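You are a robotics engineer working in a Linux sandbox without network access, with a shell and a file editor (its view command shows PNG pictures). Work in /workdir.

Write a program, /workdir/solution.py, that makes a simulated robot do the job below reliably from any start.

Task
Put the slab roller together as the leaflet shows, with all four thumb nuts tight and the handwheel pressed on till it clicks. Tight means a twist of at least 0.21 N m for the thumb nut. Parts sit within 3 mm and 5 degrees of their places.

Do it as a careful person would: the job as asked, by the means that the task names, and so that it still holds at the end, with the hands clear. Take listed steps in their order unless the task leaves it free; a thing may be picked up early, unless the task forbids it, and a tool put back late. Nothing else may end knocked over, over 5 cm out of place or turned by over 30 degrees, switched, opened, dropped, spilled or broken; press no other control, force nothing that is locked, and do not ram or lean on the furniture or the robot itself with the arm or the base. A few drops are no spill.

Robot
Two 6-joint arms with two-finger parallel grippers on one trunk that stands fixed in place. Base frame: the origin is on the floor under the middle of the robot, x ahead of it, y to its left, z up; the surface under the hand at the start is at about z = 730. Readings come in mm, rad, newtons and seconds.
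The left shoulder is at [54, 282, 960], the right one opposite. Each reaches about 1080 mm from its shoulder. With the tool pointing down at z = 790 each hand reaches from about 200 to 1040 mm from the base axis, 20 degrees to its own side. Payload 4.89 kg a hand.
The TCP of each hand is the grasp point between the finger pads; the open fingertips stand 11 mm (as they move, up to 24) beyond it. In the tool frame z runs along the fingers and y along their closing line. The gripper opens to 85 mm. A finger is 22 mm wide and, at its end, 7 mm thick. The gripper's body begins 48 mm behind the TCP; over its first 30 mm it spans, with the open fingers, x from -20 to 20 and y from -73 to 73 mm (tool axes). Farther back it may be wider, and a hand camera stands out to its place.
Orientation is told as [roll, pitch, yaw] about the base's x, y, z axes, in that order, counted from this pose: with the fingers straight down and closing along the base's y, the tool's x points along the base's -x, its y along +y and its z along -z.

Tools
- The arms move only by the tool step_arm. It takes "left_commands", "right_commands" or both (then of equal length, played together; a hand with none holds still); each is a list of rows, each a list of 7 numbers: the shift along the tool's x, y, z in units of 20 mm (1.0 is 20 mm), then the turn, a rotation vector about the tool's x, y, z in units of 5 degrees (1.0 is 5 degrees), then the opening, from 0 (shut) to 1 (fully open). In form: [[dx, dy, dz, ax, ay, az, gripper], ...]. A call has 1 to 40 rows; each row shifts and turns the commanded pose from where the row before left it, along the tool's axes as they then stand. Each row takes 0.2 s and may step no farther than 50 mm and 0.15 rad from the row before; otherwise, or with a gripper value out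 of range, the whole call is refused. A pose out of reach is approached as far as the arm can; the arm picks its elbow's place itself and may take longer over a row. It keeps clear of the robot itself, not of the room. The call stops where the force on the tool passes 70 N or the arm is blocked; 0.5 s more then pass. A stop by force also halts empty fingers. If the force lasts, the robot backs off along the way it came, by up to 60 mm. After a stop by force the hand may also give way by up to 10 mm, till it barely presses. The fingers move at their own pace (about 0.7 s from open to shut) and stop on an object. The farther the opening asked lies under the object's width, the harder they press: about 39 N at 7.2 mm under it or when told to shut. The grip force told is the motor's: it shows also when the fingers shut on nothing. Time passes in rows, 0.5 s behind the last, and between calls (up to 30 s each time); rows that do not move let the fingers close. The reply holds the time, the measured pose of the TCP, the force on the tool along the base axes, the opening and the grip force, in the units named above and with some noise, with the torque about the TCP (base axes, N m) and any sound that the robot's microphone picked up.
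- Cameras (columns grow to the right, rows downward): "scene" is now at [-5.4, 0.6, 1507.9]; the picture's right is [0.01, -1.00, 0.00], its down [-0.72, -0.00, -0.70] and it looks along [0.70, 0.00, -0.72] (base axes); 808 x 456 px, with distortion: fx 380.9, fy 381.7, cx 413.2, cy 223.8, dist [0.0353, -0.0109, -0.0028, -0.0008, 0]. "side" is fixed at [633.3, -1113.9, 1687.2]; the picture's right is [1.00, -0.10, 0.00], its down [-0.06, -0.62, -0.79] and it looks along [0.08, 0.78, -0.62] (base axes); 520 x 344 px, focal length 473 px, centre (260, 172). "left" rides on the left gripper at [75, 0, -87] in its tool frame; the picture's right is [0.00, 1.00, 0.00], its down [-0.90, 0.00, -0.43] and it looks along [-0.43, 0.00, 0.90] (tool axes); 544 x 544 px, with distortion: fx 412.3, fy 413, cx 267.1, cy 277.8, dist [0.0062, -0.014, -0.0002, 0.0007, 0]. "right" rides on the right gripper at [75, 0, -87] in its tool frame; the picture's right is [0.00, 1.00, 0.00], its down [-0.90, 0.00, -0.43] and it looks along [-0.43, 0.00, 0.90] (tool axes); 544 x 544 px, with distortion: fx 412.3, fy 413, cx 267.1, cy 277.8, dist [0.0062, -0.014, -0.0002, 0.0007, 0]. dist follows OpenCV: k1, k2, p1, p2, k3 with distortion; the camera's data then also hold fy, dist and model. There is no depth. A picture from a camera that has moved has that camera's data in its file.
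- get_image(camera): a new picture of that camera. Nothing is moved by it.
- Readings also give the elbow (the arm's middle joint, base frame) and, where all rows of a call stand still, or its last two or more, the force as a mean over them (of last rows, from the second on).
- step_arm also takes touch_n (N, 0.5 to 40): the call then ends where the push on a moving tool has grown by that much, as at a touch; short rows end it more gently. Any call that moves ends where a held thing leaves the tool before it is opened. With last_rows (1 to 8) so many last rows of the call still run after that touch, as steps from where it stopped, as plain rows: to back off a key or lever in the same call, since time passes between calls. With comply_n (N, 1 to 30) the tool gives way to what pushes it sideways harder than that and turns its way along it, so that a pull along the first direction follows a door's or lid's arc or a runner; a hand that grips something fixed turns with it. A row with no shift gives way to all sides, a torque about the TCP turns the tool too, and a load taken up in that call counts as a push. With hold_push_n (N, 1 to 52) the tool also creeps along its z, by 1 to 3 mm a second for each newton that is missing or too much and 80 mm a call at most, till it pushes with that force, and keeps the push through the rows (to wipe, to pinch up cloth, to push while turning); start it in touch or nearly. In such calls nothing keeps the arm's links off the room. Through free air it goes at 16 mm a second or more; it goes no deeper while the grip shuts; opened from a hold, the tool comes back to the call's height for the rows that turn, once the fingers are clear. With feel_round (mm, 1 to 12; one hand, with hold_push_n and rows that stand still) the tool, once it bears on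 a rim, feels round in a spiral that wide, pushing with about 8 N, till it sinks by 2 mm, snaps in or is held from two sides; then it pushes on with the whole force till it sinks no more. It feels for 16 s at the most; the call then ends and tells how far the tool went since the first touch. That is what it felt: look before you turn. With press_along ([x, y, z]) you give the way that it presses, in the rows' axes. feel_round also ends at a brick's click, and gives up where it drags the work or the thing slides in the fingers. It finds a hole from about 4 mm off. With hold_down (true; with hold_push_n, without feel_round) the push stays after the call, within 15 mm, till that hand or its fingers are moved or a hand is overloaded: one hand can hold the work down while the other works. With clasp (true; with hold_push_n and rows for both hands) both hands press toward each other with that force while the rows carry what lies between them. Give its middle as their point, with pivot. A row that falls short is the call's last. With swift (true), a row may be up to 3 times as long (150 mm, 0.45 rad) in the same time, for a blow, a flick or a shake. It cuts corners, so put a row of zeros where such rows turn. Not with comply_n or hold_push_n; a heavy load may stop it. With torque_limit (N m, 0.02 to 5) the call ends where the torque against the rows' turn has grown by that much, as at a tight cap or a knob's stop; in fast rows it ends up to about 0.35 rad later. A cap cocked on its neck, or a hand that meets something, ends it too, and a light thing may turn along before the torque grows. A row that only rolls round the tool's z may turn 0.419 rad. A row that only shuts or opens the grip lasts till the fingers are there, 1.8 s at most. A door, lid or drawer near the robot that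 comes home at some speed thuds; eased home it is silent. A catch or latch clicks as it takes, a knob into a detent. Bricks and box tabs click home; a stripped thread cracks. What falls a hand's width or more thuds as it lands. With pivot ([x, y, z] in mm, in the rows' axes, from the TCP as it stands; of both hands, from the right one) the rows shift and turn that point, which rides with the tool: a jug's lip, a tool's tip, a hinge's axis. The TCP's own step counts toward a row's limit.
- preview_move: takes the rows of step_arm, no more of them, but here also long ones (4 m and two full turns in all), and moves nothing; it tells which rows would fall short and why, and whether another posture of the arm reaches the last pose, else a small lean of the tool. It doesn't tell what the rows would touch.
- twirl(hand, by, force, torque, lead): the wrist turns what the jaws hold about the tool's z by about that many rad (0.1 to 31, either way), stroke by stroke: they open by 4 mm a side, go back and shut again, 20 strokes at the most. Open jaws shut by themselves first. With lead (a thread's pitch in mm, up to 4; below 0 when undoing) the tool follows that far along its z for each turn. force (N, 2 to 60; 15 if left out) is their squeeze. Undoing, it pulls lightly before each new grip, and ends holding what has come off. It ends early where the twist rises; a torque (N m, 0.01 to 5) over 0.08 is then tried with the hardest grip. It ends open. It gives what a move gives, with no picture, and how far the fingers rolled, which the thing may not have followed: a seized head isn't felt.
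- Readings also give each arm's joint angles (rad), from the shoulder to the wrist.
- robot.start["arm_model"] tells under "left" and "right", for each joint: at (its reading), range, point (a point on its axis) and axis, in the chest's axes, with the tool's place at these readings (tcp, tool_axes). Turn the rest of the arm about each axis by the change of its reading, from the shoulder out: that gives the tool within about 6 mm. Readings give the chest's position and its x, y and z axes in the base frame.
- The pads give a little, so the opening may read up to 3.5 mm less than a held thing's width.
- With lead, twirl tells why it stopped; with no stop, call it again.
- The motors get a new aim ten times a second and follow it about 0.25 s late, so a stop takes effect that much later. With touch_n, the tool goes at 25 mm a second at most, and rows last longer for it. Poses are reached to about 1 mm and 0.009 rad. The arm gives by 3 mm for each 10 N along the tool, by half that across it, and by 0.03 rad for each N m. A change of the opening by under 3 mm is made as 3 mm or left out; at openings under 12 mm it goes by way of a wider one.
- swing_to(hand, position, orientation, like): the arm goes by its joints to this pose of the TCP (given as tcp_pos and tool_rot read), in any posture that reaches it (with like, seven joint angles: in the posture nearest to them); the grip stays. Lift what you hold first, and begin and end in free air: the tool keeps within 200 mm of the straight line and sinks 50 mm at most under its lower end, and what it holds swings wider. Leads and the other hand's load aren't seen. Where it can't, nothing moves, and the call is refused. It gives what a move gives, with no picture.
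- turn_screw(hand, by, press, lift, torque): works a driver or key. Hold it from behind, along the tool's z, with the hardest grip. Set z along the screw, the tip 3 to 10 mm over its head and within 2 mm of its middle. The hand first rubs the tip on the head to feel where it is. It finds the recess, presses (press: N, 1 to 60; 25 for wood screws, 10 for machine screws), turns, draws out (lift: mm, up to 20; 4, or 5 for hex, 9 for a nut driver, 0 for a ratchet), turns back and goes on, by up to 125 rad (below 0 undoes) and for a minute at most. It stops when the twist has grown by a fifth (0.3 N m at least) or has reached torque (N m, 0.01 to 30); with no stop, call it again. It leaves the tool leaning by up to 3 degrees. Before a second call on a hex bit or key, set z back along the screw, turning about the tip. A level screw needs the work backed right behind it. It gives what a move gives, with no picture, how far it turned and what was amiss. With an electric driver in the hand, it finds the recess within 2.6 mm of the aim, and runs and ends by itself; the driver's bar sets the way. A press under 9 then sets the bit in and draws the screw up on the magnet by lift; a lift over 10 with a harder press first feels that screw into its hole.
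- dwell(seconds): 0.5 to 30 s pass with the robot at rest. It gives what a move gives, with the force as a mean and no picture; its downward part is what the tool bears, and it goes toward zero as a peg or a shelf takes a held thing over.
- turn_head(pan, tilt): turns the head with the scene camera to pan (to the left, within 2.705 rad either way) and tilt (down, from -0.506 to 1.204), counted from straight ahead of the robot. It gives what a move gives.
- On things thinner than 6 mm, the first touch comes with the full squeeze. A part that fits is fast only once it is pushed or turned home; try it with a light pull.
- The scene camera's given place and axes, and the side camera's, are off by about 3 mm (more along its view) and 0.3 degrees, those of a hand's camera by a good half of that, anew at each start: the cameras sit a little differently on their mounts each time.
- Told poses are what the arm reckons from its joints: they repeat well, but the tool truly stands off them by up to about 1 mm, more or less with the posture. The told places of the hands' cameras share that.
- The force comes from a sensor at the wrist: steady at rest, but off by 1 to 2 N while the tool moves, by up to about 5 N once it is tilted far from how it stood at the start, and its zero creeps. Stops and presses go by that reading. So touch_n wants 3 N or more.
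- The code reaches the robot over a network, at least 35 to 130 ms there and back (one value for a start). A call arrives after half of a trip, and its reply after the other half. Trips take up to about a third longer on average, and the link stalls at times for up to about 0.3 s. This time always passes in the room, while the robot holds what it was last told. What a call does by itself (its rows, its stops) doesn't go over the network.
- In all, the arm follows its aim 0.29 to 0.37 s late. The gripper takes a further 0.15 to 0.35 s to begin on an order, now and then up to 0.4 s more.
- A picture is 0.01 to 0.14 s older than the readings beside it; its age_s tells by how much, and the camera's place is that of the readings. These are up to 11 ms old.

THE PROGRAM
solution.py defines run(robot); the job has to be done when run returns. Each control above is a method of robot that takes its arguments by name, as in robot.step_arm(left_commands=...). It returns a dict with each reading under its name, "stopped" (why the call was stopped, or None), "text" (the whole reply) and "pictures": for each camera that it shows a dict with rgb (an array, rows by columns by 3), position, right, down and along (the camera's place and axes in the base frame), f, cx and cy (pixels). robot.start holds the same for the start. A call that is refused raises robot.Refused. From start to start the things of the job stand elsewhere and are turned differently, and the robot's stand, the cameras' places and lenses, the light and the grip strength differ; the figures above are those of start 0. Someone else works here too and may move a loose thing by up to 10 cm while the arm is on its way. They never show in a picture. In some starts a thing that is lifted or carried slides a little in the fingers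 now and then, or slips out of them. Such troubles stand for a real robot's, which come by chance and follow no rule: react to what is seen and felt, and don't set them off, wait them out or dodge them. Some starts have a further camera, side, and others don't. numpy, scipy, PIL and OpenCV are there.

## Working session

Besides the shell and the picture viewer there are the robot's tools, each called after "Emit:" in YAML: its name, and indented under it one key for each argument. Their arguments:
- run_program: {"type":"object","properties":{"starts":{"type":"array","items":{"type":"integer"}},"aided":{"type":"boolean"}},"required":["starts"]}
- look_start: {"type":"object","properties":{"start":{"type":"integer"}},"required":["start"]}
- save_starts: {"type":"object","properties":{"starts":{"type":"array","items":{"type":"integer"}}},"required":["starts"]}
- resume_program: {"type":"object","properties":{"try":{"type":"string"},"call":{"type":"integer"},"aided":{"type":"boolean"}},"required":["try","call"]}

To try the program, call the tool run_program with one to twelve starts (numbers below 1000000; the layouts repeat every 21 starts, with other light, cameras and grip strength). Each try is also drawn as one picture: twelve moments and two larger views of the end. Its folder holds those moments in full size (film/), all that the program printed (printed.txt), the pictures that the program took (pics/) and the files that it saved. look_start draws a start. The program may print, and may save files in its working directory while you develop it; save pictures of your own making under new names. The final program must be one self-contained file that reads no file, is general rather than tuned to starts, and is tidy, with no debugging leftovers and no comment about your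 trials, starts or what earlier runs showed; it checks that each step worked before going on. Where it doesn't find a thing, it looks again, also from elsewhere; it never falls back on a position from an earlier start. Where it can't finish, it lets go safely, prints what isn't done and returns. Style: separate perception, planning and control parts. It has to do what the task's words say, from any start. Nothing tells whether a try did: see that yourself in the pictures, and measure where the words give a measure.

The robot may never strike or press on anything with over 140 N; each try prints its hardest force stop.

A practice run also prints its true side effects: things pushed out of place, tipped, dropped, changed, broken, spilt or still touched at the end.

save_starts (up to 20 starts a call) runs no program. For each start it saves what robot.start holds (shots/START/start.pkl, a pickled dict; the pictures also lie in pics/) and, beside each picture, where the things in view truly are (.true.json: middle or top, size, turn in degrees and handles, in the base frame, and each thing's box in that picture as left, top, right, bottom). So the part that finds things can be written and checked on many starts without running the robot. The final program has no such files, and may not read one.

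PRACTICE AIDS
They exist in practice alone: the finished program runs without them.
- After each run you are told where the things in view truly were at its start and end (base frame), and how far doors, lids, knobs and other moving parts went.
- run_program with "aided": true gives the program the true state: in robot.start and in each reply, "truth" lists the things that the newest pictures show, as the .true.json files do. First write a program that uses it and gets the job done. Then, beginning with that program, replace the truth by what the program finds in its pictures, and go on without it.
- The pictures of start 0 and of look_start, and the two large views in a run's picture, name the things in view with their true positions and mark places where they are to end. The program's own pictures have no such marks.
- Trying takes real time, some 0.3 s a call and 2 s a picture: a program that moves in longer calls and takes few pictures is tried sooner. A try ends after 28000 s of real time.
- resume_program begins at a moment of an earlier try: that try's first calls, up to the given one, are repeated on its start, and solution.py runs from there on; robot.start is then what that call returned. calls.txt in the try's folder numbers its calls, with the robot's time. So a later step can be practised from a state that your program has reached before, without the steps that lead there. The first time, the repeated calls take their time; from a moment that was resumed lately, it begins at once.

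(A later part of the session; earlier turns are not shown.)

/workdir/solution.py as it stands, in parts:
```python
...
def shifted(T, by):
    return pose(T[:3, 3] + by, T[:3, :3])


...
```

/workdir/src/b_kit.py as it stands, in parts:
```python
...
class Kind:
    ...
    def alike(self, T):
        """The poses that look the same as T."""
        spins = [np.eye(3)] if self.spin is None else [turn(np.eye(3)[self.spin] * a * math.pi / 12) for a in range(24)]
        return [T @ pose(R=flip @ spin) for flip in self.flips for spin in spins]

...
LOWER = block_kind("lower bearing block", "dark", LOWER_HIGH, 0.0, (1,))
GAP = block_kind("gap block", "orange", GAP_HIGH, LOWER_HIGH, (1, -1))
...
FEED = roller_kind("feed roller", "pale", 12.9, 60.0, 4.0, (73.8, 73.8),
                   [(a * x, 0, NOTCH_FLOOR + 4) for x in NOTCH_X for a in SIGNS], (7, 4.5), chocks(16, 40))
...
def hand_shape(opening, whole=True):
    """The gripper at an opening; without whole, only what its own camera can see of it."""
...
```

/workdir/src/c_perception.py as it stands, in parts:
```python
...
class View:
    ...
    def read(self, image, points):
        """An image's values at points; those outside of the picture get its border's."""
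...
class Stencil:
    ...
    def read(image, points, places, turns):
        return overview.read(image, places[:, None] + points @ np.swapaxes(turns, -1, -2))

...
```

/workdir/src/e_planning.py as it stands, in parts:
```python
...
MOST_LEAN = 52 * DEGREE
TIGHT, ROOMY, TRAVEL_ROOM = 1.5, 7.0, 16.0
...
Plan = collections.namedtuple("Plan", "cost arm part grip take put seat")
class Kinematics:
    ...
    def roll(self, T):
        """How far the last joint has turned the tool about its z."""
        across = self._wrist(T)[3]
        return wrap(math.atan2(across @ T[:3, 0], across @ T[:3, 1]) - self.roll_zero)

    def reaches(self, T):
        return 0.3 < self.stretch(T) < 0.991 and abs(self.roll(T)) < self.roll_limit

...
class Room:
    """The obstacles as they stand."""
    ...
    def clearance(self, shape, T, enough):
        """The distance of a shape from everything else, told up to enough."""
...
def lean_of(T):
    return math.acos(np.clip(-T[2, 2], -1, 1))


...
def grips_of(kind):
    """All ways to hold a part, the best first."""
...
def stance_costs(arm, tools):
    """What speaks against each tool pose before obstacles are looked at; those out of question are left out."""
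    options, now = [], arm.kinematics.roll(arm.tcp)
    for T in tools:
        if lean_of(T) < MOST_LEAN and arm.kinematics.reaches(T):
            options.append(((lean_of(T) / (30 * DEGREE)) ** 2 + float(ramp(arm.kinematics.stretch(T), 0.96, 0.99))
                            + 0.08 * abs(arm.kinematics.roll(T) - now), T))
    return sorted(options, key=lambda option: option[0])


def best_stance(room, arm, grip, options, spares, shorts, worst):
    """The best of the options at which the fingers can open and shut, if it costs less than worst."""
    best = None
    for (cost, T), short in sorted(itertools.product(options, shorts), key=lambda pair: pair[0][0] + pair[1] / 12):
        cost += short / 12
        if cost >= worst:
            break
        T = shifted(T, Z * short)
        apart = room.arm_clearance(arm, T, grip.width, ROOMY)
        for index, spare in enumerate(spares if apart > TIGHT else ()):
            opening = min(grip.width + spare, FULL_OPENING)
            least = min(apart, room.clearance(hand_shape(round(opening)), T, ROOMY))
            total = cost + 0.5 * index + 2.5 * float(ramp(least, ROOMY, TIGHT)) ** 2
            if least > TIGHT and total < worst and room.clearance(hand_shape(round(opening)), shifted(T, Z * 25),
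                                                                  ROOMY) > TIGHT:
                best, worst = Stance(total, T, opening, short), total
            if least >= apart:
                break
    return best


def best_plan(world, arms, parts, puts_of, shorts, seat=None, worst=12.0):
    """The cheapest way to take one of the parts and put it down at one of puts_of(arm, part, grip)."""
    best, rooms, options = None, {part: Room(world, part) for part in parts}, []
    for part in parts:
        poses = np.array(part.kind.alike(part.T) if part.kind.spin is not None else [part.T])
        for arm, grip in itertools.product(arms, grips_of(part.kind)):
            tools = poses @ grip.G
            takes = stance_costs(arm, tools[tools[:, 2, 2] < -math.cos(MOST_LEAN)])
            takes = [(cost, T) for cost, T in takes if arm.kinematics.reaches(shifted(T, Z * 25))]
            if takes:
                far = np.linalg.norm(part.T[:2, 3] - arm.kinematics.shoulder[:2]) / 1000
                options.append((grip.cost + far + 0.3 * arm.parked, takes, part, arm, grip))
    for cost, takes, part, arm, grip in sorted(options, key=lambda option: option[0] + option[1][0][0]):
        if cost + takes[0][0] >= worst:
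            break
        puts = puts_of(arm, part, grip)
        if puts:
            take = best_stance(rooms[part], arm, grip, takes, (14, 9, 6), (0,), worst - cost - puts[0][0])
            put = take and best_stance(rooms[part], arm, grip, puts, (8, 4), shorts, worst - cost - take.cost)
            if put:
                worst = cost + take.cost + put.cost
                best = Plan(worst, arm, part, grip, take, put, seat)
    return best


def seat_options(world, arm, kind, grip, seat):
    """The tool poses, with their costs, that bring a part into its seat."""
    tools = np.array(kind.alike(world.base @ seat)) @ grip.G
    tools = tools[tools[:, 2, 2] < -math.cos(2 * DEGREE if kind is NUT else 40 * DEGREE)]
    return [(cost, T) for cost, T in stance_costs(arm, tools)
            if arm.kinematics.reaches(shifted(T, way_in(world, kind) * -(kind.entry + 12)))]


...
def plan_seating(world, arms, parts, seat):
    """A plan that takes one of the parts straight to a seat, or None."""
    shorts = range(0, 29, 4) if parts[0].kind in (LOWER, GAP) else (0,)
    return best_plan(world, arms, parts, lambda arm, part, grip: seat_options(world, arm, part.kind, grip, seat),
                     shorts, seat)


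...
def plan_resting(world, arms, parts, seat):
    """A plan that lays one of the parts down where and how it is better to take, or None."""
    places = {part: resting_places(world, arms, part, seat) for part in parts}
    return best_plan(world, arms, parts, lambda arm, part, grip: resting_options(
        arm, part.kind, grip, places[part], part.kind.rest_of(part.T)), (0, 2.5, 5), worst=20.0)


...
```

```bash
cd /workdir; python3 - <<'E'
p='src/e_planning.py'; s=open(p).read()
s=s.replace('''            if least > TIGHT and total < worst and room.clearance(hand_shape(round(opening)), shifted(T, Z * 25),
                                                                  ROOMY) > TIGHT:
''','''            if least > TIGHT and total < worst and (lean_of(T) < 0.1 or TIGHT < min(
                    room.clearance(hand_shape(round(opening)), shifted(T, by * 18), ROOMY) for by in (Z, -T[:3, 2]))):
''')
i=s.index('def best_plan'); j=s.index('def seat_options')
s=s[:i]+'''def take_options(arm, part, grip):
    tools = np.array(part.kind.alike(part.T) if part.kind.spin is not None else [part.T]) @ grip.G
    return [(cost, T) for cost, T in stance_costs(arm, tools) if arm.kinematics.reaches(shifted(T, Z * 25))]


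def plan_take(room, arm, grip, options, worst):
    return best_stance(room, arm, grip, options, (14, 9, 6), (0,), worst)


def best_plan(world, arms, parts, puts_of, shorts, seat, worst):
    """The cheapest way to take one of the parts and put it down at one of puts_of(arm, part, grip)."""
    best, rooms, options, puts = None, {part: Room(world, part) for part in parts}, [], {}
    for part, arm, grip in itertools.product(parts, arms, grips_of(parts[0].kind)):
        takes = take_options(arm, part, grip)
        if takes:
            far = np.linalg.norm(part.T[:2, 3] - arm.kinematics.shoulder[:2]) / 1000
            options.append((grip.cost + far + 0.3 * arm.parked, takes, part, arm, grip))
    for cost, takes, part, arm, grip in sorted(options, key=lambda option: option[0] + option[1][0][0]):
        if cost + takes[0][0] >= worst:
            break
        key = (arm, id(grip), part if seat is None else None)
        if key not in puts:
            puts[key] = best_stance(rooms[part], arm, grip, puts_of(arm, part, grip), (8, 4), shorts,
                                    worst - cost - takes[0][0])
        take = puts[key] and plan_take(rooms[part], arm, grip, takes, worst - cost - puts[key].cost)
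        if take:
            worst = cost + take.cost + puts[key].cost
            best = Plan(worst, arm, part, grip, take, puts[key], seat)
    return best


'''+s[j:]
s=s.replace('''    options, now = [], arm.kinematics.roll(arm.tcp)
    for T in tools:
        if lean_of(T) < MOST_LEAN and arm.kinematics.reaches(T):
''','''    options, tools = [], [T for T in tools if T[2, 2] < -math.cos(MOST_LEAN)]
    now = arm.kinematics.roll(arm.tcp) if tools else 0.0
    for T in tools:
        if arm.kinematics.reaches(T):
''')
s=s.replace('''    shorts = range(0, 29, 4) if parts[0].kind in (LOWER, GAP) else (0,)
''','''    shorts = {LOWER: range(12, 33, 5), GAP: (0, 6, 12), FEED: (0, 7, 20, 30)}.get(parts[0].kind, (0,))
''').replace("                     shorts, seat)\n","                     shorts, seat, 10.0)\n").replace("(0, 2.5, 5), worst=20.0)","(0, 2.5, 5), None, 20.0)")
open(p,'w').write(s)
E
cd dev; python3 t_plan.py $(seq 0 9) > /tmp/p1.txt 2>&1 & cd /workdir/dev; python3 t_plan.py $(seq 10 19) > /tmp/p2.txt 2>&1; wait; cat /tmp/p1.txt /tmp/p2.txt | cut -c1-150
```

```text
start 0 [758. -37.]
  lower bea seat r c3.5 g0.5 take 0.3 l0 o14 put 1.9 l0 s22 from [-91. 142.] to [  0. -92.] route (12, 959) 5.2s
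  lower bea seat l c6.2 g0.5 take 1.2 l0 o14 put 3.8 l0 s22 from [ 25. 160.] to [ 0. 92.] route (27, 953) 13.6s
  thumb nut REST r c2.3 g0.5 take 0.3 l15 o14 put 0.6 l15 s0 from [ 240. -350.] to [ 126. -271.] route (6, 813) 1.3s
  thumb nut REST l c7.2 g0.0 take 2.5 l18 o14 put 3.7 l15 s0 from [165.  56.] to [126. 194.] route (11, 812) 1.3s
  thumb nut REST l c10.4 g1.0 take 5.9 l47 o6 put 2.7 l45 s2.5 from [126. 194.] to [111. 254.] route (14, 818) 1.9s
  feed roll seat l c4.9 g0.5 take 0.4 l15 o14 put 3.3 l21 s20 from [-82. 374.] to [56.  0.] route None 25.6s
  total 68 s
start 1 [658.  63.]
  lower bea REST l c4.7 g1.6 take 1.0 l0 o9 put 1.5 l0 s0 from [ 25. 160.] to [-114.  239.] route (8, 854) 33.3s
  thumb nut REST r c2.4 g1.0 take 0.2 l10 o14 put 0.4 l15 s0 from [ 166. -178.] to [ 126. -196.] route (6, 819) 1.4s
  total 53 s
start 2 [658. -87.]
  total 24 s
start 3 [658. -37.]
  lower bea seat l c6.2 g1.0 take 1.2 l0 o14 put 3.3 l0 s17 from [ 25. 160.] to [ 0. 92.] route (27, 959) 17.2s
  total 39 s
start 4 [ 658. -137.]
  lower bea seat l c6.2 g1.0 take 1.2 l0 o14 put 3.3 l0 s17 from [ 25. 160.] to [ 0. 92.] route (27, 959) 17.5s
  total 40 s
start 5 [708. -87.]
  lower bea seat l c6.3 g1.0 take 1.1 l0 o14 put 3.4 l0 s17 from [ 25. 160.] to [ 0. 92.] route (27, 959) 14.3s
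  thumb nut REST l c2.3 g0.5 take 0.3 l15 o14 put 0.6 l15 s0 from [177.  82.] to [126. 194.] route (6, 813) 0.9s
  total 43 s
start 6 [758. -87.]
  lower bea seat l c6.3 g1.0 take 1.2 l0 o14 put 3.3 l0 s17 from [ 25. 160.] to [ 0. 92.] route (27, 959) 11.0s
  thumb nut REST r c2.3 g0.5 take 0.3 l15 o14 put 0.6 l15 s0 from [ 208. -108.] to [ 126. -196.] route (4, 795) 1.5s
  thumb nut REST r c2.3 g0.5 take 0.3 l15 o14 put 0.6 l15 s0 from [ 240. -350.] to [ 126. -271.] route (6, 813) 1.1s
  thumb nut REST r c2.7 g0.5 take 0.5 l15 o14 put 0.8 l15 s0 from [176.  10.] to [ 126. -196.] route (17, 813) 0.7s
  feed roll seat r c4.4 g0.5 take 0.4 l15 o14 put 2.6 l21 s20 from [-82. 374.] to [56.  0.] route (18, 949) 16.3s
  total 44 s
start 7 [658.  13.]
  lower bea seat l c6.2 g1.0 take 1.4 l0 o14 put 3.2 l0 s17 from [ 25. 160.] to [ 0. 92.] route (27, 959) 12.9s
  total 30 s
start 8 [ 758. -137.]
  lower bea seat l c6.3 g1.0 take 1.2 l0 o14 put 3.3 l0 s17 from [ 25. 160.] to [ 0. 92.] route (27, 959) 11.4s
  thumb nut REST r c2.3 g0.5 take 0.3 l15 o14 put 0.6 l15 s0 from [ 240. -350.] to [ 126. -271.] route (6, 813) 0.5s
  feed roll seat l c4.1 g0.5 take 0.4 l15 o14 put 2.4 l21 s20 from [ 42. 374.] to [100.   0.] route (17, 949) 5.9s
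  total 38 s
start 9 [658.  13.]
  lower bea seat l c6.1 g0.5 take 1.4 l0 o14 put 3.6 l0 s22 from [ 25. 160.] to [ 0. 92.] route (27, 953) 13.7s
  total 34 s
start 10 [658. -87.]
  lower bea seat l c6.1 g0.5 take 1.2 l0 o14 put 3.7 l0 s22 from [ 25. 160.] to [ 0. 92.] route (27, 953) 16.4s
  thumb nut REST l c5.1 g1.0 take 0.4 l6 o14 put 2.8 l45 s2.5 from [165.  92.] to [111. 194.] route (11, 868) 2.4s
  total 40 s
start 11 [758.  13.]
  lower bea seat l c6.3 g1.0 take 1.1 l0 o14 put 3.4 l0 s17 from [ 25. 160.] to [ 0. 92.] route (27, 959) 5.7s
  thumb nut REST r c2.4 g0.5 take 0.3 l15 o14 put 0.7 l15 s0 from [ 240. -350.] to [ 126. -226.] route (7, 813) 1.5s
  thumb nut REST r c3.5 g0.5 take 1.3 l15 o14 put 0.7 l15 s0 from [170. -19.] to [ 126. -196.] route (9, 863) 1.2s
  NO PLAN thumb nut [ 36.   92.  130.7]
  feed roll seat l c4.1 g0.5 take 0.4 l15 o14 put 2.5 l21 s20 from [-82. 374.] to [56.  0.] route (18, 949) 10.8s
  total 34 s
start 12 [808.  13.]
  lower bea seat l c4.3 g1.1 take 0.3 l15 o14 put 2.2 l15 s22 from [ 17. 180.] to [  0. -92.] route (12, 953) 3.6s
  thumb nut REST r c2.8 g0.5 take 0.7 l15 o14 put 0.6 l15 s0 from [ 185. -183.] to [  81. -196.] route (17, 863) 1.9s
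  thumb nut REST r c4.4 g1.0 take 1.0 l30 o14 put 1.4 l30 s0 from [ 240. -350.] to [  96. -271.] route (9, 863) 1.9s
  thumb nut REST l c5.3 g1.0 take 1.8 l30 o14 put 1.4 l30 s0 from [197.  68.] to [ 81. 194.] route (12, 863) 1.2s
  feed roll seat l c5.7 g0.5 take 0.0 l0 o14 put 4.5 l0 s30 from [-82. 374.] to [56.  0.] route (21, 1025) 14.9s
  total 37 s
start 13 [ 658. -137.]
  lower bea REST r c2.7 g0.2 take 0.4 l15 o14 put 1.3 l15 s0 from [ 25. 160.] to [ 96. 194.] route (8, 873) 26.8s
  total 52 s
start 14 [608.  13.]
  lower bea seat l c6.2 g1.0 take 1.1 l0 o14 put 3.4 l0 s17 from [ 25. 160.] to [ 0. 92.] route (27, 959) 14.5s
  thumb nut REST r c3.0 g0.5 take 1.3 l34 o14 put 0.4 l15 s0 from [ 166. -288.] to [ 111. -271.] route (9, 813) 2.7s
  NO PLAN thumb nut [ 36.   92.  130.7]
  total 35 s
start 15 [658. -87.]
  NO PLAN thumb nut [ 36.   92.  130.7]
  total 26 s
start 16 [708. -37.]
  lower bea seat l c6.3 g1.0 take 1.1 l0 o14 put 3.4 l0 s17 from [ 25. 160.] to [ 0. 92.] route (27, 959) 13.7s
  thumb nut REST r c2.5 g1.0 take 0.3 l13 o14 put 0.4 l15 s0 from [ 167. -215.] to [ 126. -211.] route (5, 818) 1.3s
  feed roll seat l c3.2 g0.0 take 0.1 l0 o14 put 2.5 l15 s20 from [-82. 374.] to [56.  0.] route None 8.3s
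  total 40 s
start 17 [658. -87.]
  lower bea seat l c6.2 g1.0 take 1.2 l0 o14 put 3.3 l0 s17 from [ 25. 160.] to [ 0. 92.] route (27, 959) 16.1s
  total 37 s
start 18 [708.  13.]
  lower bea seat l c6.3 g1.0 take 1.1 l0 o14 put 3.4 l0 s17 from [ 25. 160.] to [ 0. 92.] route (27, 959) 9.6s
  guard bar seat r c1.5 g0.5 take 0.2 l0 o14 put 0.1 l0 s0 from [ -10. -249.] to [0. 0.] route None 0.3s
  total 33 s
start 19 [608.  13.]
  lower bea seat l c6.2 g1.0 take 1.4 l0 o14 put 3.2 l0 s17 from [ 25. 160.] to [ 0. 92.] route (27, 959) 15.2s
  total 34 s
```

```bash
cd /workdir; wc -l src/*.py dev/*.py; cat src/a_geometry.py src/b_kit.py
```

```text
   228 src/a_geometry.py
   251 src/b_kit.py
   453 src/c_perception.py
   122 src/d_world.py
   341 src/e_planning.py
    79 src/f_control.py
    17 dev/cam0.py
    12 dev/chk1.py
    49 dev/colstat.py
    39 dev/exp_lib.py
    40 dev/fit_all.py
    24 dev/fit_base.py
    18 dev/fit_base_def.py
    23 dev/fit_fing.py
    27 dev/fit_wheel.py
    81 dev/geofit.py
    10 dev/leaf.py
    33 dev/lib0.py
    19 dev/mont.py
    14 dev/rect_grip.py
    34 dev/sol.py
    14 dev/t_base.py
    10 dev/t_chock.py
    30 dev/t_find.py
     7 dev/t_leaf.py
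     9 dev/t_leaf2.py
     6 dev/t_mask.py
    31 dev/t_plan.py
    13 dev/x_survey.py
  2034 total
import collections
import functools
import itertools
import math

import cv2
import numpy as np
from scipy.spatial import cKDTree
from scipy.spatial.transform import Rotation

# =====================================================================================
# Geometry.  Lengths are in mm, angles in rad; a pose is a 4 x 4 matrix.
# =====================================================================================

X, Y, Z = np.eye(3)
TOOL_DOWN = np.diag([-1.0, 1.0, -1.0])


def vec(*values):
    return np.array(values, float)


def unit(v):
    return v / max(np.linalg.norm(v), 1e-9)


def turn(rotvec):
    return cv2.Rodrigues(np.array(rotvec, float))[0]


def turn_of(R):
    return Rotation.from_matrix(R).as_rotvec()


def pose(p=(0, 0, 0), R=None):
    T = np.eye(4)
    T[:3, 3] = p
    if R is not None:
        T[:3, :3] = R
    return T


def inverse(T):
    return pose(-T[:3, :3].T @ T[:3, 3], T[:3, :3].T)


def apply(T, points):
    return np.asarray(points, float) @ T[:3, :3].T + T[:3, 3]


def shifted(T, by):
    return pose(T[:3, 3] + by, T[:3, :3])


def turned(T, rotvec, about=None):
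    """T turned about a point (its own origin if none is given), by a vector in the outer frame."""
    about = T[:3, 3] if about is None else about
    R = turn(rotvec)
    return pose(about + R @ (T[:3, 3] - about), R @ T[:3, :3])


def swing(a, b):
    """The least rotation vector that takes direction a to direction b."""
    axis = np.cross(unit(a), unit(b))
    angle = math.atan2(np.linalg.norm(axis), unit(a) @ unit(b))
    if np.linalg.norm(axis) < 1e-9:
        axis = np.cross(a, X if abs(unit(a)[0]) < 0.9 else Y)
    return unit(axis) * angle


def gap(A, B):
    """Distance and angle between two poses."""
    return np.linalg.norm(A[:3, 3] - B[:3, 3]), np.linalg.norm(turn_of(A[:3, :3].T @ B[:3, :3]))


def wrap(angle, period=2 * math.pi):
    return (angle + period / 2) % period - period / 2


def heading(v):
    return math.atan2(v[1], v[0])


def tool_pose(p, yaw=0.0, lean=0.0):
    """The tool pointing down; a positive lean swings the fingers away from the camera's side."""
    return pose(p, turn(Z * yaw) @ turn(-Y * lean) @ TOOL_DOWN)


class Shape:
    """A thing as boxes and rods (which hide and block) and as edges (which show in pictures)."""

    SPACING = 3.0

    def __init__(self):
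        self.boxes, self.rods, self.outlined = [], [], []
        self.points, self.tangents = np.zeros((0, 3)), np.zeros((0, 3))

    def _add(self, points, tangents):
        self.points = np.vstack([self.points, points])
        self.tangents = np.vstack([self.tangents, np.broadcast_to(tangents, points.shape)])

    def line(self, a, b):
        a, b = vec(*a), vec(*b)
        length = np.linalg.norm(b - a)
        n = max(1, int(length / self.SPACING - 0.6))
        self._add(a + np.outer(np.arange(1, n + 1) / (n + 1), b - a), (b - a) / length)

    def ring(self, centre, axis, radius, start=0.0, end=2 * math.pi):
        n = max(4, int((end - start) * max(3.3, radius / self.SPACING) + 0.3))
        a = start + (end - start) * (np.arange(n) + 0.5) / n
        u, v = np.eye(3)[(axis + 1) % 3], np.eye(3)[(axis + 2) % 3]
        self._add(vec(*centre) + radius * (np.outer(np.cos(a), u) + np.outer(np.sin(a), v)),
                  np.outer(-np.sin(a), u) + np.outer(np.cos(a), v))

    def box(self, lo, hi, edges=True):
        lo, hi = np.minimum(vec(*lo), vec(*hi)), np.maximum(vec(*lo), vec(*hi))
        self.boxes.append((lo, hi))
        if edges:
            for axis, ends in itertools.product(range(3), itertools.product((lo, hi), repeat=2)):
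                a = lo.copy()
                for other, end in zip(((axis + 1) % 3, (axis + 2) % 3), ends):
                    a[other] = end[other]
                b = a.copy()
                b[axis] = hi[axis]
                self.line(a, b)

    def rod(self, start, axis, length, radius, sides=True, ends=(0, 1)):
        rod = (vec(*start), axis, length, radius)
        self.rods.append(rod)
        if sides:
            self.outlined.append(rod)
        for end in ends:
            self.ring(rod[0] + np.eye(3)[axis] * length * end, axis, radius)

    def edges(self, eye):
        """Points on the edges and their directions, with the rods' outlines as seen from eye."""
        points, tangents = [self.points], [self.tangents]
        for start, axis, length, radius in self.outlined:
            along = np.eye(3)[axis]
            out = eye - start - along * (eye - start)[axis]
            distance = np.linalg.norm(out)
            if distance > radius * 1.05:
                n = max(1, int(length / self.SPACING - 0.6))
                line = start + np.outer(np.arange(1, n + 1) / (n + 1) * length, along)
                c = radius / distance
                for side in (-1, 1):
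                    points.append(line + c * (c * out + side * math.sqrt(1 - c * c) * np.cross(along, out)))
                    tangents.append(np.tile(along, (n, 1)))
        return np.vstack(points), np.vstack(tangents)

    def spans(self):
        """The middles and the half sizes of the boxes, by axis."""
        lo, hi = np.array(self.boxes, np.float32).reshape(-1, 2, 3).transpose(1, 2, 0)[..., None]
        return (lo + hi) / 2, (hi - lo) / 2

    def bundles(self):
        """The rods along each axis: the axes (their own last), their middles, half lengths and radii."""
        bundles = []
        for axis in {rod[1] for rod in self.rods}:
            order = [axis - 2, axis - 1, axis]
            rows = np.array([[*(start + np.eye(3)[axis] * length / 2)[order], length / 2, radius]
                             for start, along, length, radius in self.rods if along == axis], np.float32).T[..., None]
            bundles.append((order, rows[:3], rows[3], rows[4]))
        return bundles

    def corners(self):
        return np.vstack(self.hulls() or [self.points])

    def bounds(self):
        return self.corners.min(0), self.corners.max(0)

    def hides(self, eye, points, grow=-0.3):
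        """Which points lie behind or within the shape, seen from eye (all in the shape's frame)."""
        ray, q = (eye - points).T.astype(np.float32)[:, None], points.T.astype(np.float32)[:, None]
        ray = np.where(np.abs(ray) < 1e-6, np.float32(1e-6), ray)
        middles, halves = self.spans
        passing, within = (middles - q) / ray, (halves + grow) / np.abs(ray)
        crossings = [((passing - within).max(0), (passing + within).min(0))]
        for order, middles, halves, radii in self.bundles:
            p, d = q[order] - middles, ray[order]
            passing, within = -p[2] / d[2], (halves + grow) / np.abs(d[2])
            dd = d[0] ** 2 + d[1] ** 2
            nearest = -(p[0] * d[0] + p[1] * d[1]) / dd
            root = ((radii + grow) ** 2 - (p[0] * d[1] - p[1] * d[0]) ** 2 / dd) / dd
            half = np.sqrt(np.maximum(root, 0))
            crossings.append((np.maximum(passing - within, nearest - half), np.minimum(passing + within, nearest + half)))
        return np.vstack([np.maximum(enter, 0) < np.minimum(leave, 1) for enter, leave in crossings]).any(0)

    def distance(self, points):
        """Distance of points from the shape, below zero within it."""
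        q = points.T.astype(np.float32)[:, None]
        outside = [np.abs(q - self.spans[0]) - self.spans[1]]
        for order, middles, halves, radii in self.bundles:
            p = q[order] - middles
            outside.append(np.array([np.hypot(p[0], p[1]) - radii, np.abs(p[2]) - halves]))
        return np.vstack([np.sqrt((np.maximum(d, 0) ** 2).sum(0)) + np.minimum(d.max(0), 0) for d in outside]).min(0)

    def hulls(self):
        """For each box and rod, points whose convex hull it is."""
        hulls = [np.array(list(itertools.product(*zip(lo, hi)))) for lo, hi in self.boxes]
        a = np.linspace(0, 2 * math.pi, 12, endpoint=False)
        for start, axis, length, radius in self.rods:
            u, v = np.eye(3)[(axis + 1) % 3], np.eye(3)[(axis + 2) % 3]
            circle = start + 1.03 * radius * (np.outer(np.cos(a), u) + np.outer(np.sin(a), v))
            hulls.append(np.vstack([circle, circle + np.eye(3)[axis] * length]))
        return hulls

    @functools.lru_cache(None)
    def skin(self, spacing):
        """Points spread over the surfaces of the boxes and rods."""
        points = []
        for lo, hi in self.boxes:
            axes = [np.linspace(a, b, max(2, math.ceil((b - a) / spacing) + 1)) for a, b in zip(lo, hi)]
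            grid = np.stack(np.meshgrid(*axes), -1).reshape(-1, 3)
            points.append(grid[(np.isclose(grid, lo) | np.isclose(grid, hi)).any(1)])
        for start, axis, length, radius in self.rods:
            a = np.linspace(0, 2 * math.pi, max(6, math.ceil(2 * math.pi * radius / spacing)), endpoint=False)
            u, v = np.eye(3)[(axis + 1) % 3], np.eye(3)[(axis + 2) % 3]
            circle = start + radius * (np.outer(np.cos(a), u) + np.outer(np.sin(a), v))
            for s in np.linspace(0, length, max(2, math.ceil(length / spacing) + 1)):
                points.append(circle + np.eye(3)[axis] * s)
        return np.vstack(points)


# =====================================================================================
# The kit.  The base's frame has its origin in the middle of the plate's top, x away from
# the orange strip and y to the left.  In its seat each part's axes lie along the base's.
# =====================================================================================

PLATE_X, PLATE_Y, PLATE_THICK = 128.7, 114.7, 14.0
STUD_X, STUD_Y, STUD_TOP, STUD_RADIUS = 36.0, 92.0, 139.0, 4.0
HOLE_RADIUS, GROOVE, PIN = 4.7, 6.5, 11.0
LOWER_HIGH, GAP_HIGH, CAP_HIGH = 32.0, 51.0, 39.7
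TOWER_TOP = LOWER_HIGH + GAP_HIGH + CAP_HIGH
NOTCH_X, NOTCH_FLOOR = (56.0, 100.0), 36.0
SHAFT_END = 144.0
WHEEL_RADIUS, HUB_FACE = 55.0, 18.0
BOARD_THICK = 12.0
LEAFLET_WIDE, LEAFLET_HIGH, LEAFLET_LEAN = 420.0, 305.0, math.radians(31)
NOMINAL_TABLE = 730.0
SIGNS = (-1, 1)


def base_shape():
    s = Shape()
    s.box((-PLATE_X, -PLATE_Y, -PLATE_THICK), (PLATE_X, PLATE_Y, 0), edges=False)
    s.line((9 - PLATE_X, -110, 0), (9 - PLATE_X, 110, 0))
    steps = [42.0] + [x + side * 4.7 for x in NOTCH_X for side in SIGNS] + [114.0]
    heights = [46.0, NOTCH_FLOOR, 46.0, NOTCH_FLOOR, 46.0]
    for a in SIGNS:
        s.line((a * PLATE_X, -PLATE_Y, 0), (a * PLATE_X, PLATE_Y, 0))
        s.line((-PLATE_X, a * PLATE_Y, 0), (PLATE_X, a * PLATE_Y, 0))
        for b in SIGNS:
            s.rod((a * STUD_X, b * STUD_Y, 0), 2, STUD_TOP - 1, STUD_RADIUS, ends=())
            s.ring((a * STUD_X, b * STUD_Y, STUD_TOP), 2, STUD_RADIUS - 1)
            inner, outer = b * 63.1, b * 72.9
            for x0, x1, z in zip(steps, steps[1:], heights):
                s.box((a * x0, inner, 0), (a * x1, outer, z), edges=False)
                for y in (inner, outer):
                    s.line((a * x0, y, z), (a * x1, y, z))
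            for x in steps:
                s.line((a * x, inner, heights[0]), (a * x, outer, heights[0]))
                for y in (inner, outer):
                    s.line((a * x, y, 0 if x in (steps[0], steps[-1]) else NOTCH_FLOOR), (a * x, y, heights[0]))
    return s


def block_shape(high, grooved, pin=False):
    """A bearing block; grooved tells the faces with a groove (1 the top, -1 the underside)."""
    s, h = Shape(), high / 2
    s.box((-50, -11, -h), (50, 11, h), edges=False)
    for a, face in itertools.product(SIGNS, SIGNS):
        stop = GROOVE if face in grooved else 0.0
        s.ring((a * STUD_X, 0, face * h), 2, HOLE_RADIUS)
        s.line((a * 50, -11, face * h), (a * 50, 11, face * h))
        s.line((a * 50, face * 11, -h), (a * 50, face * 11, h))
        for b in SIGNS:
            s.line((a * 50, b * 11, face * h), (a * stop, b * 11, face * h))
        if face in grooved:
            s.line((a * stop, -11, face * h), (a * stop, 11, face * h))
            s.ring((0, a * 11, face * h), 1, GROOVE - 0.1, face * math.pi / 2, (face + 2) * math.pi / 2)
    if pin:
        s.rod((0, 0, h), 2, PIN - 1, 4.0, ends=())
    return s


def roller_shape(radius, half, shaft, left, right):
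    s = Shape()
    s.rod((0, -half, 0), 1, 2 * half, radius)
    s.rod((0, half, 0), 1, left - half, shaft, ends=(1,))
    s.rod((0, -right, 0), 1, right - half, shaft, ends=(0,))
    return s


def guard_shape():
    s = Shape()
    s.box((-12, -103, -6), (12, 103, 6))
    for a, face in itertools.product(SIGNS, SIGNS):
        s.ring((0, a * STUD_Y, face * 6), 2, HOLE_RADIUS)
    return s


def nut_shape():
    s = Shape()
    s.rod((0, 0, -3), 2, 11, 13.7)
    s.rod((0, 0, -8), 2, 5, 7.8, ends=(0,))
    for face in SIGNS:
        s.ring((0, 0, face * 8), 2, 4.2)
    return s


def wheel_shape():
    s = Shape()
    for a in np.linspace(0, 2 * math.pi, 40, endpoint=False):
        s.rod((49.7 * math.cos(a), -5.5, 49.7 * math.sin(a)), 1, 11, 5.0, sides=False, ends=())
    for side in SIGNS:
        s.ring((0, side * 5.3, 0), 1, WHEEL_RADIUS - 0.7)
        s.ring((0, side * 5.3, 0), 1, 44.8)
    s.rod((0, -6, 0), 1, HUB_FACE + 6, 13.0, ends=(1,))
    s.ring((0, HUB_FACE, 0), 1, 6.3)
    return s


def slab(lo, hi):
    s = Shape()
    s.box(lo, hi)
    return s


def half_turns(*axes):
    return [np.eye(3)] + [turn(axis * math.pi) for axis in axes]


def chocks(x, y):
    s = Shape()
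    for a, b in itertools.product(SIGNS, SIGNS):
        s.box((a * (x - 7), b * y - 5, 0), (a * x, b * y + 5, 5))
    return s


class Kind:
    """A kind of part.

    flips are the turns that leave it as it was, and spin is the axis it is round about, if any.
    rests are the ways it can lie on a flat top: the usual one, then those ever farther from it.
    A pinch is a point between two faces, the direction across them, their distance and a cost;
    bites tell how far the fingertips may reach past that point.  From entry mm before its seat
    on, the part may touch the machine.  stand is what holds it on the board at first.
    """

    def __init__(self, name, shape, colour, seats, flips, rests, pinches, bites, entry, spin=None, leanings=(),
                 stand=None):
        self.name, self.shape, self.colour, self.spin, self.stand = name, shape, colour, spin, stand
        self.seats, self.flips, self.entry = [pose(seat) for seat in seats], flips, entry
        self.pinches, self.bites = pinches, bites
        self.rests, self.leanings = [turn(rest) for rest in rests], [turn(rest) for rest in leanings]
        self.skin = shape.skin(4.0)
        self.reach = np.linalg.norm(self.skin, axis=1).max()

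    def alike(self, T):
        """The poses that look the same as T."""
        spins = [np.eye(3)] if self.spin is None else [turn(np.eye(3)[self.spin] * a * math.pi / 12) for a in range(24)]
        return [T @ pose(R=flip @ spin) for flip in self.flips for spin in spins]

    def height(self, R):
        """How far the middle stands over the lowest point."""
        return -(self.skin @ R[2]).min()

    def rest_of(self, T):
        """Which of the rests a pose is, or None if it leans."""
        for index, rest in enumerate(self.rests):
            for flip in self.flips:
                up, wanted = (T[:3, :3] @ flip)[2], rest[2]
                if (up @ wanted > 0.985 if self.spin is None else abs(math.asin(np.clip(up[self.spin], -1, 1))
                                                                      - math.asin(wanted[self.spin])) < 0.17):
                    return index
        return None

    def nearest(self, T, like):
        """Of the poses that look the same as T, the one that is turned least from like."""
        options = [T[:3, :3] @ flip for flip in self.flips]
        if self.spin is not None:
            options = [turn(swing(like[:3, self.spin], R[:, self.spin])) @ like[:3, :3] for R in options]
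        return pose(T[:3, 3], max(options, key=lambda R: np.trace(like[:3, :3].T @ R)))


def block_kind(name, colour, high, below, grooved, pin=False):
    flips = half_turns(X, Y, Z) if len(grooved) == 2 else half_turns(Z)
    rests = [0 * X, Y * math.pi / 2, X * math.pi / 2] + ([] if pin or len(grooved) == 2 else [X * math.pi])
    pinches = [(vec(x, 0, z), Y, 22.0, abs(x) / 20) for x in (0, -5, 5, -10, 10, -22, 22, -38, 38)
               for z in (high / 2 - 10, 10 - high / 2)]
    pinches += [(vec(x, y, 0), Z, high, 1.0) for x in (-22, 22, -38, 38) for y in (-2, 2)]
    return Kind(name, block_shape(high, grooved, pin), colour, [(0, b * STUD_Y, below + high / 2) for b in SIGNS],
                flips, rests, pinches, (10, 4), STUD_TOP - below)


def roller_kind(name, colour, radius, half, shaft, ends, seats, bites, stand):
    return Kind(name, roller_shape(radius, half, shaft, *ends), colour, seats,
                half_turns(Z) if ends[0] == ends[1] else half_turns(), [0 * X],
                [(vec(0, y, 0), X, 2 * radius, abs(y) / 15) for y in (0, -15, 15, -32, 32)], bites, radius + 6,
                spin=1, stand=stand)


BASE_SHAPE = base_shape()
LEAFLET_SHAPE = slab((0, -LEAFLET_WIDE / 2, 0), (4, LEAFLET_WIDE / 2, LEAFLET_HIGH))
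LOWER = block_kind("lower bearing block", "dark", LOWER_HIGH, 0.0, (1,))
GAP = block_kind("gap block", "orange", GAP_HIGH, LOWER_HIGH, (1, -1))
CAP = block_kind("bearing cap", "blue", CAP_HIGH, LOWER_HIGH + GAP_HIGH, (-1,), pin=True)
PLAIN = roller_kind("plain roller", "pale", 22.5, 79.1, 6.0, (103.2, 103.2), [(0, 0, LOWER_HIGH)], (14, 8),
                    chocks(22, 55))
DRIVEN = roller_kind("driven roller", "yellow", 22.5, 79.1, 6.0, (103.2, SHAFT_END), [(0, 0, LOWER_HIGH + GAP_HIGH)],
                     (14, 8), chocks(22, 55))
FEED = roller_kind("feed roller", "pale", 12.9, 60.0, 4.0, (73.8, 73.8),
                   [(a * x, 0, NOTCH_FLOOR + 4) for x in NOTCH_X for a in SIGNS], (7, 4.5), chocks(16, 40))
GUARD = Kind("guard bar", guard_shape(), "yellow", [(0, 0, TOWER_TOP + 6)], half_turns(X, Y, Z),
             [0 * X, Y * math.pi / 2],
             [(vec(0, y, 0), axis, wide, abs(y) / 20) for y in (0, -20, 20, -45, 45)
              for axis, wide in ((X, 24.0), (Z, 12.0))], (3, 0), PIN)
NUT = Kind("thumb nut", nut_shape(), "dark", [(a * STUD_X, b * STUD_Y, TOWER_TOP + 8) for b in SIGNS for a in SIGNS],
           half_turns(), [0 * X, X * math.pi / 2, X * math.pi], [(vec(0, 0, 2.5), Y, 27.5, 0.0)], (4.5, 1, -2),
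           STUD_TOP - TOWER_TOP, spin=2, leanings=[X * 0.45, X * 0.9])
WHEEL = Kind("handwheel", wheel_shape(), "red", [(0, 3 - SHAFT_END, LOWER_HIGH + GAP_HIGH)], half_turns(),
             [0 * X, X * math.pi / 2, -X * math.pi / 2], [(vec(0, 0, 49), Y, 12.0, 0.0)], (22, 10), 21.0, spin=1,
             stand=slab((-43, -14, 0), (43, 14, 20)))
STEPS = [LOWER, PLAIN, GAP, DRIVEN, CAP, NUT, FEED, GUARD, WHEEL]


# ---- The hand, in the tool's frame ---------------------------------------------------

FULL_OPENING = 85.0
CAMERA_SLANT = math.radians(25.5)
HAND_CAMERA = pose((75, 0, -87.2), turn(-Y * CAMERA_SLANT) @ turn(Z * math.pi / 2))


def fingertip(opening):
    """How far the fingertips stand beyond the TCP."""
    return math.sqrt(57.0 ** 2 - (opening / 2 - 5.5) ** 2) - 32.3


@functools.lru_cache(None)
def hand_shape(opening, whole=True):
    """The gripper at an opening; without whole, only what its own camera can see of it."""
    s, h, t = Shape(), opening / 2, fingertip(opening)
    knuckle = -66 - 26 * (opening / FULL_OPENING) ** 1.3
    for b in SIGNS:
        s.box((-11, b * h, t - 38), (11, b * (h + 7.5), t), edges=False)
        s.box((-9, b * (h + 7), t - 40), (9, b * (h + 14), t - 5), edges=False)
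        s.box((-14, b * h, t - 54), (14, b * (h + 19), t - 37), edges=False)
        s.box((-14, b * h, t - 55), (14, b * (h + 34), t - 42), edges=False)
        for start, end, wide in (((h + 10, t - 50), (13, -80), 18.5), ((h + 27, t - 51), (62, knuckle + 4), 14.0)):
            for y, z in np.linspace(start, end, 5)[1:]:
                s.box((-wide, b * (y - 7), z - 6), (wide, b * (y + 7), z + 6), edges=False)
    s.box((-20, -26, -62), (20, 26, -47), edges=False)
    s.box((-20, -45, -101), (20, 45, -60), edges=False)
    if whole:
        s.box((-57, -18, -122), (-30, 18, -82), edges=False)
        s.box((64, -14, -116), (100, 14, -81), edges=False)
        s.box((37, -6, -128), (70, 6, -102), edges=False)
        s.rod((0, 0, -290), 2, 190, 39.0, sides=False, ends=())
    return s


def pad_edges():
    """The edges of the wide open finger pads that the hand's own camera sees."""
    s = Shape()
    s.SPACING = 1.0
    for b in SIGNS:
        inner, outer = b * 42.55, b * 49.15
        s.line((11, outer, -25), (11, outer, 8))
        s.line((-11, inner, -25), (-11, inner, 8))
        s.line((8, inner, 11.15), (-8, inner, 11.15))
        s.line((8.7, inner + b, 11.15), (8.7, outer, 11.15))
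    return s
```

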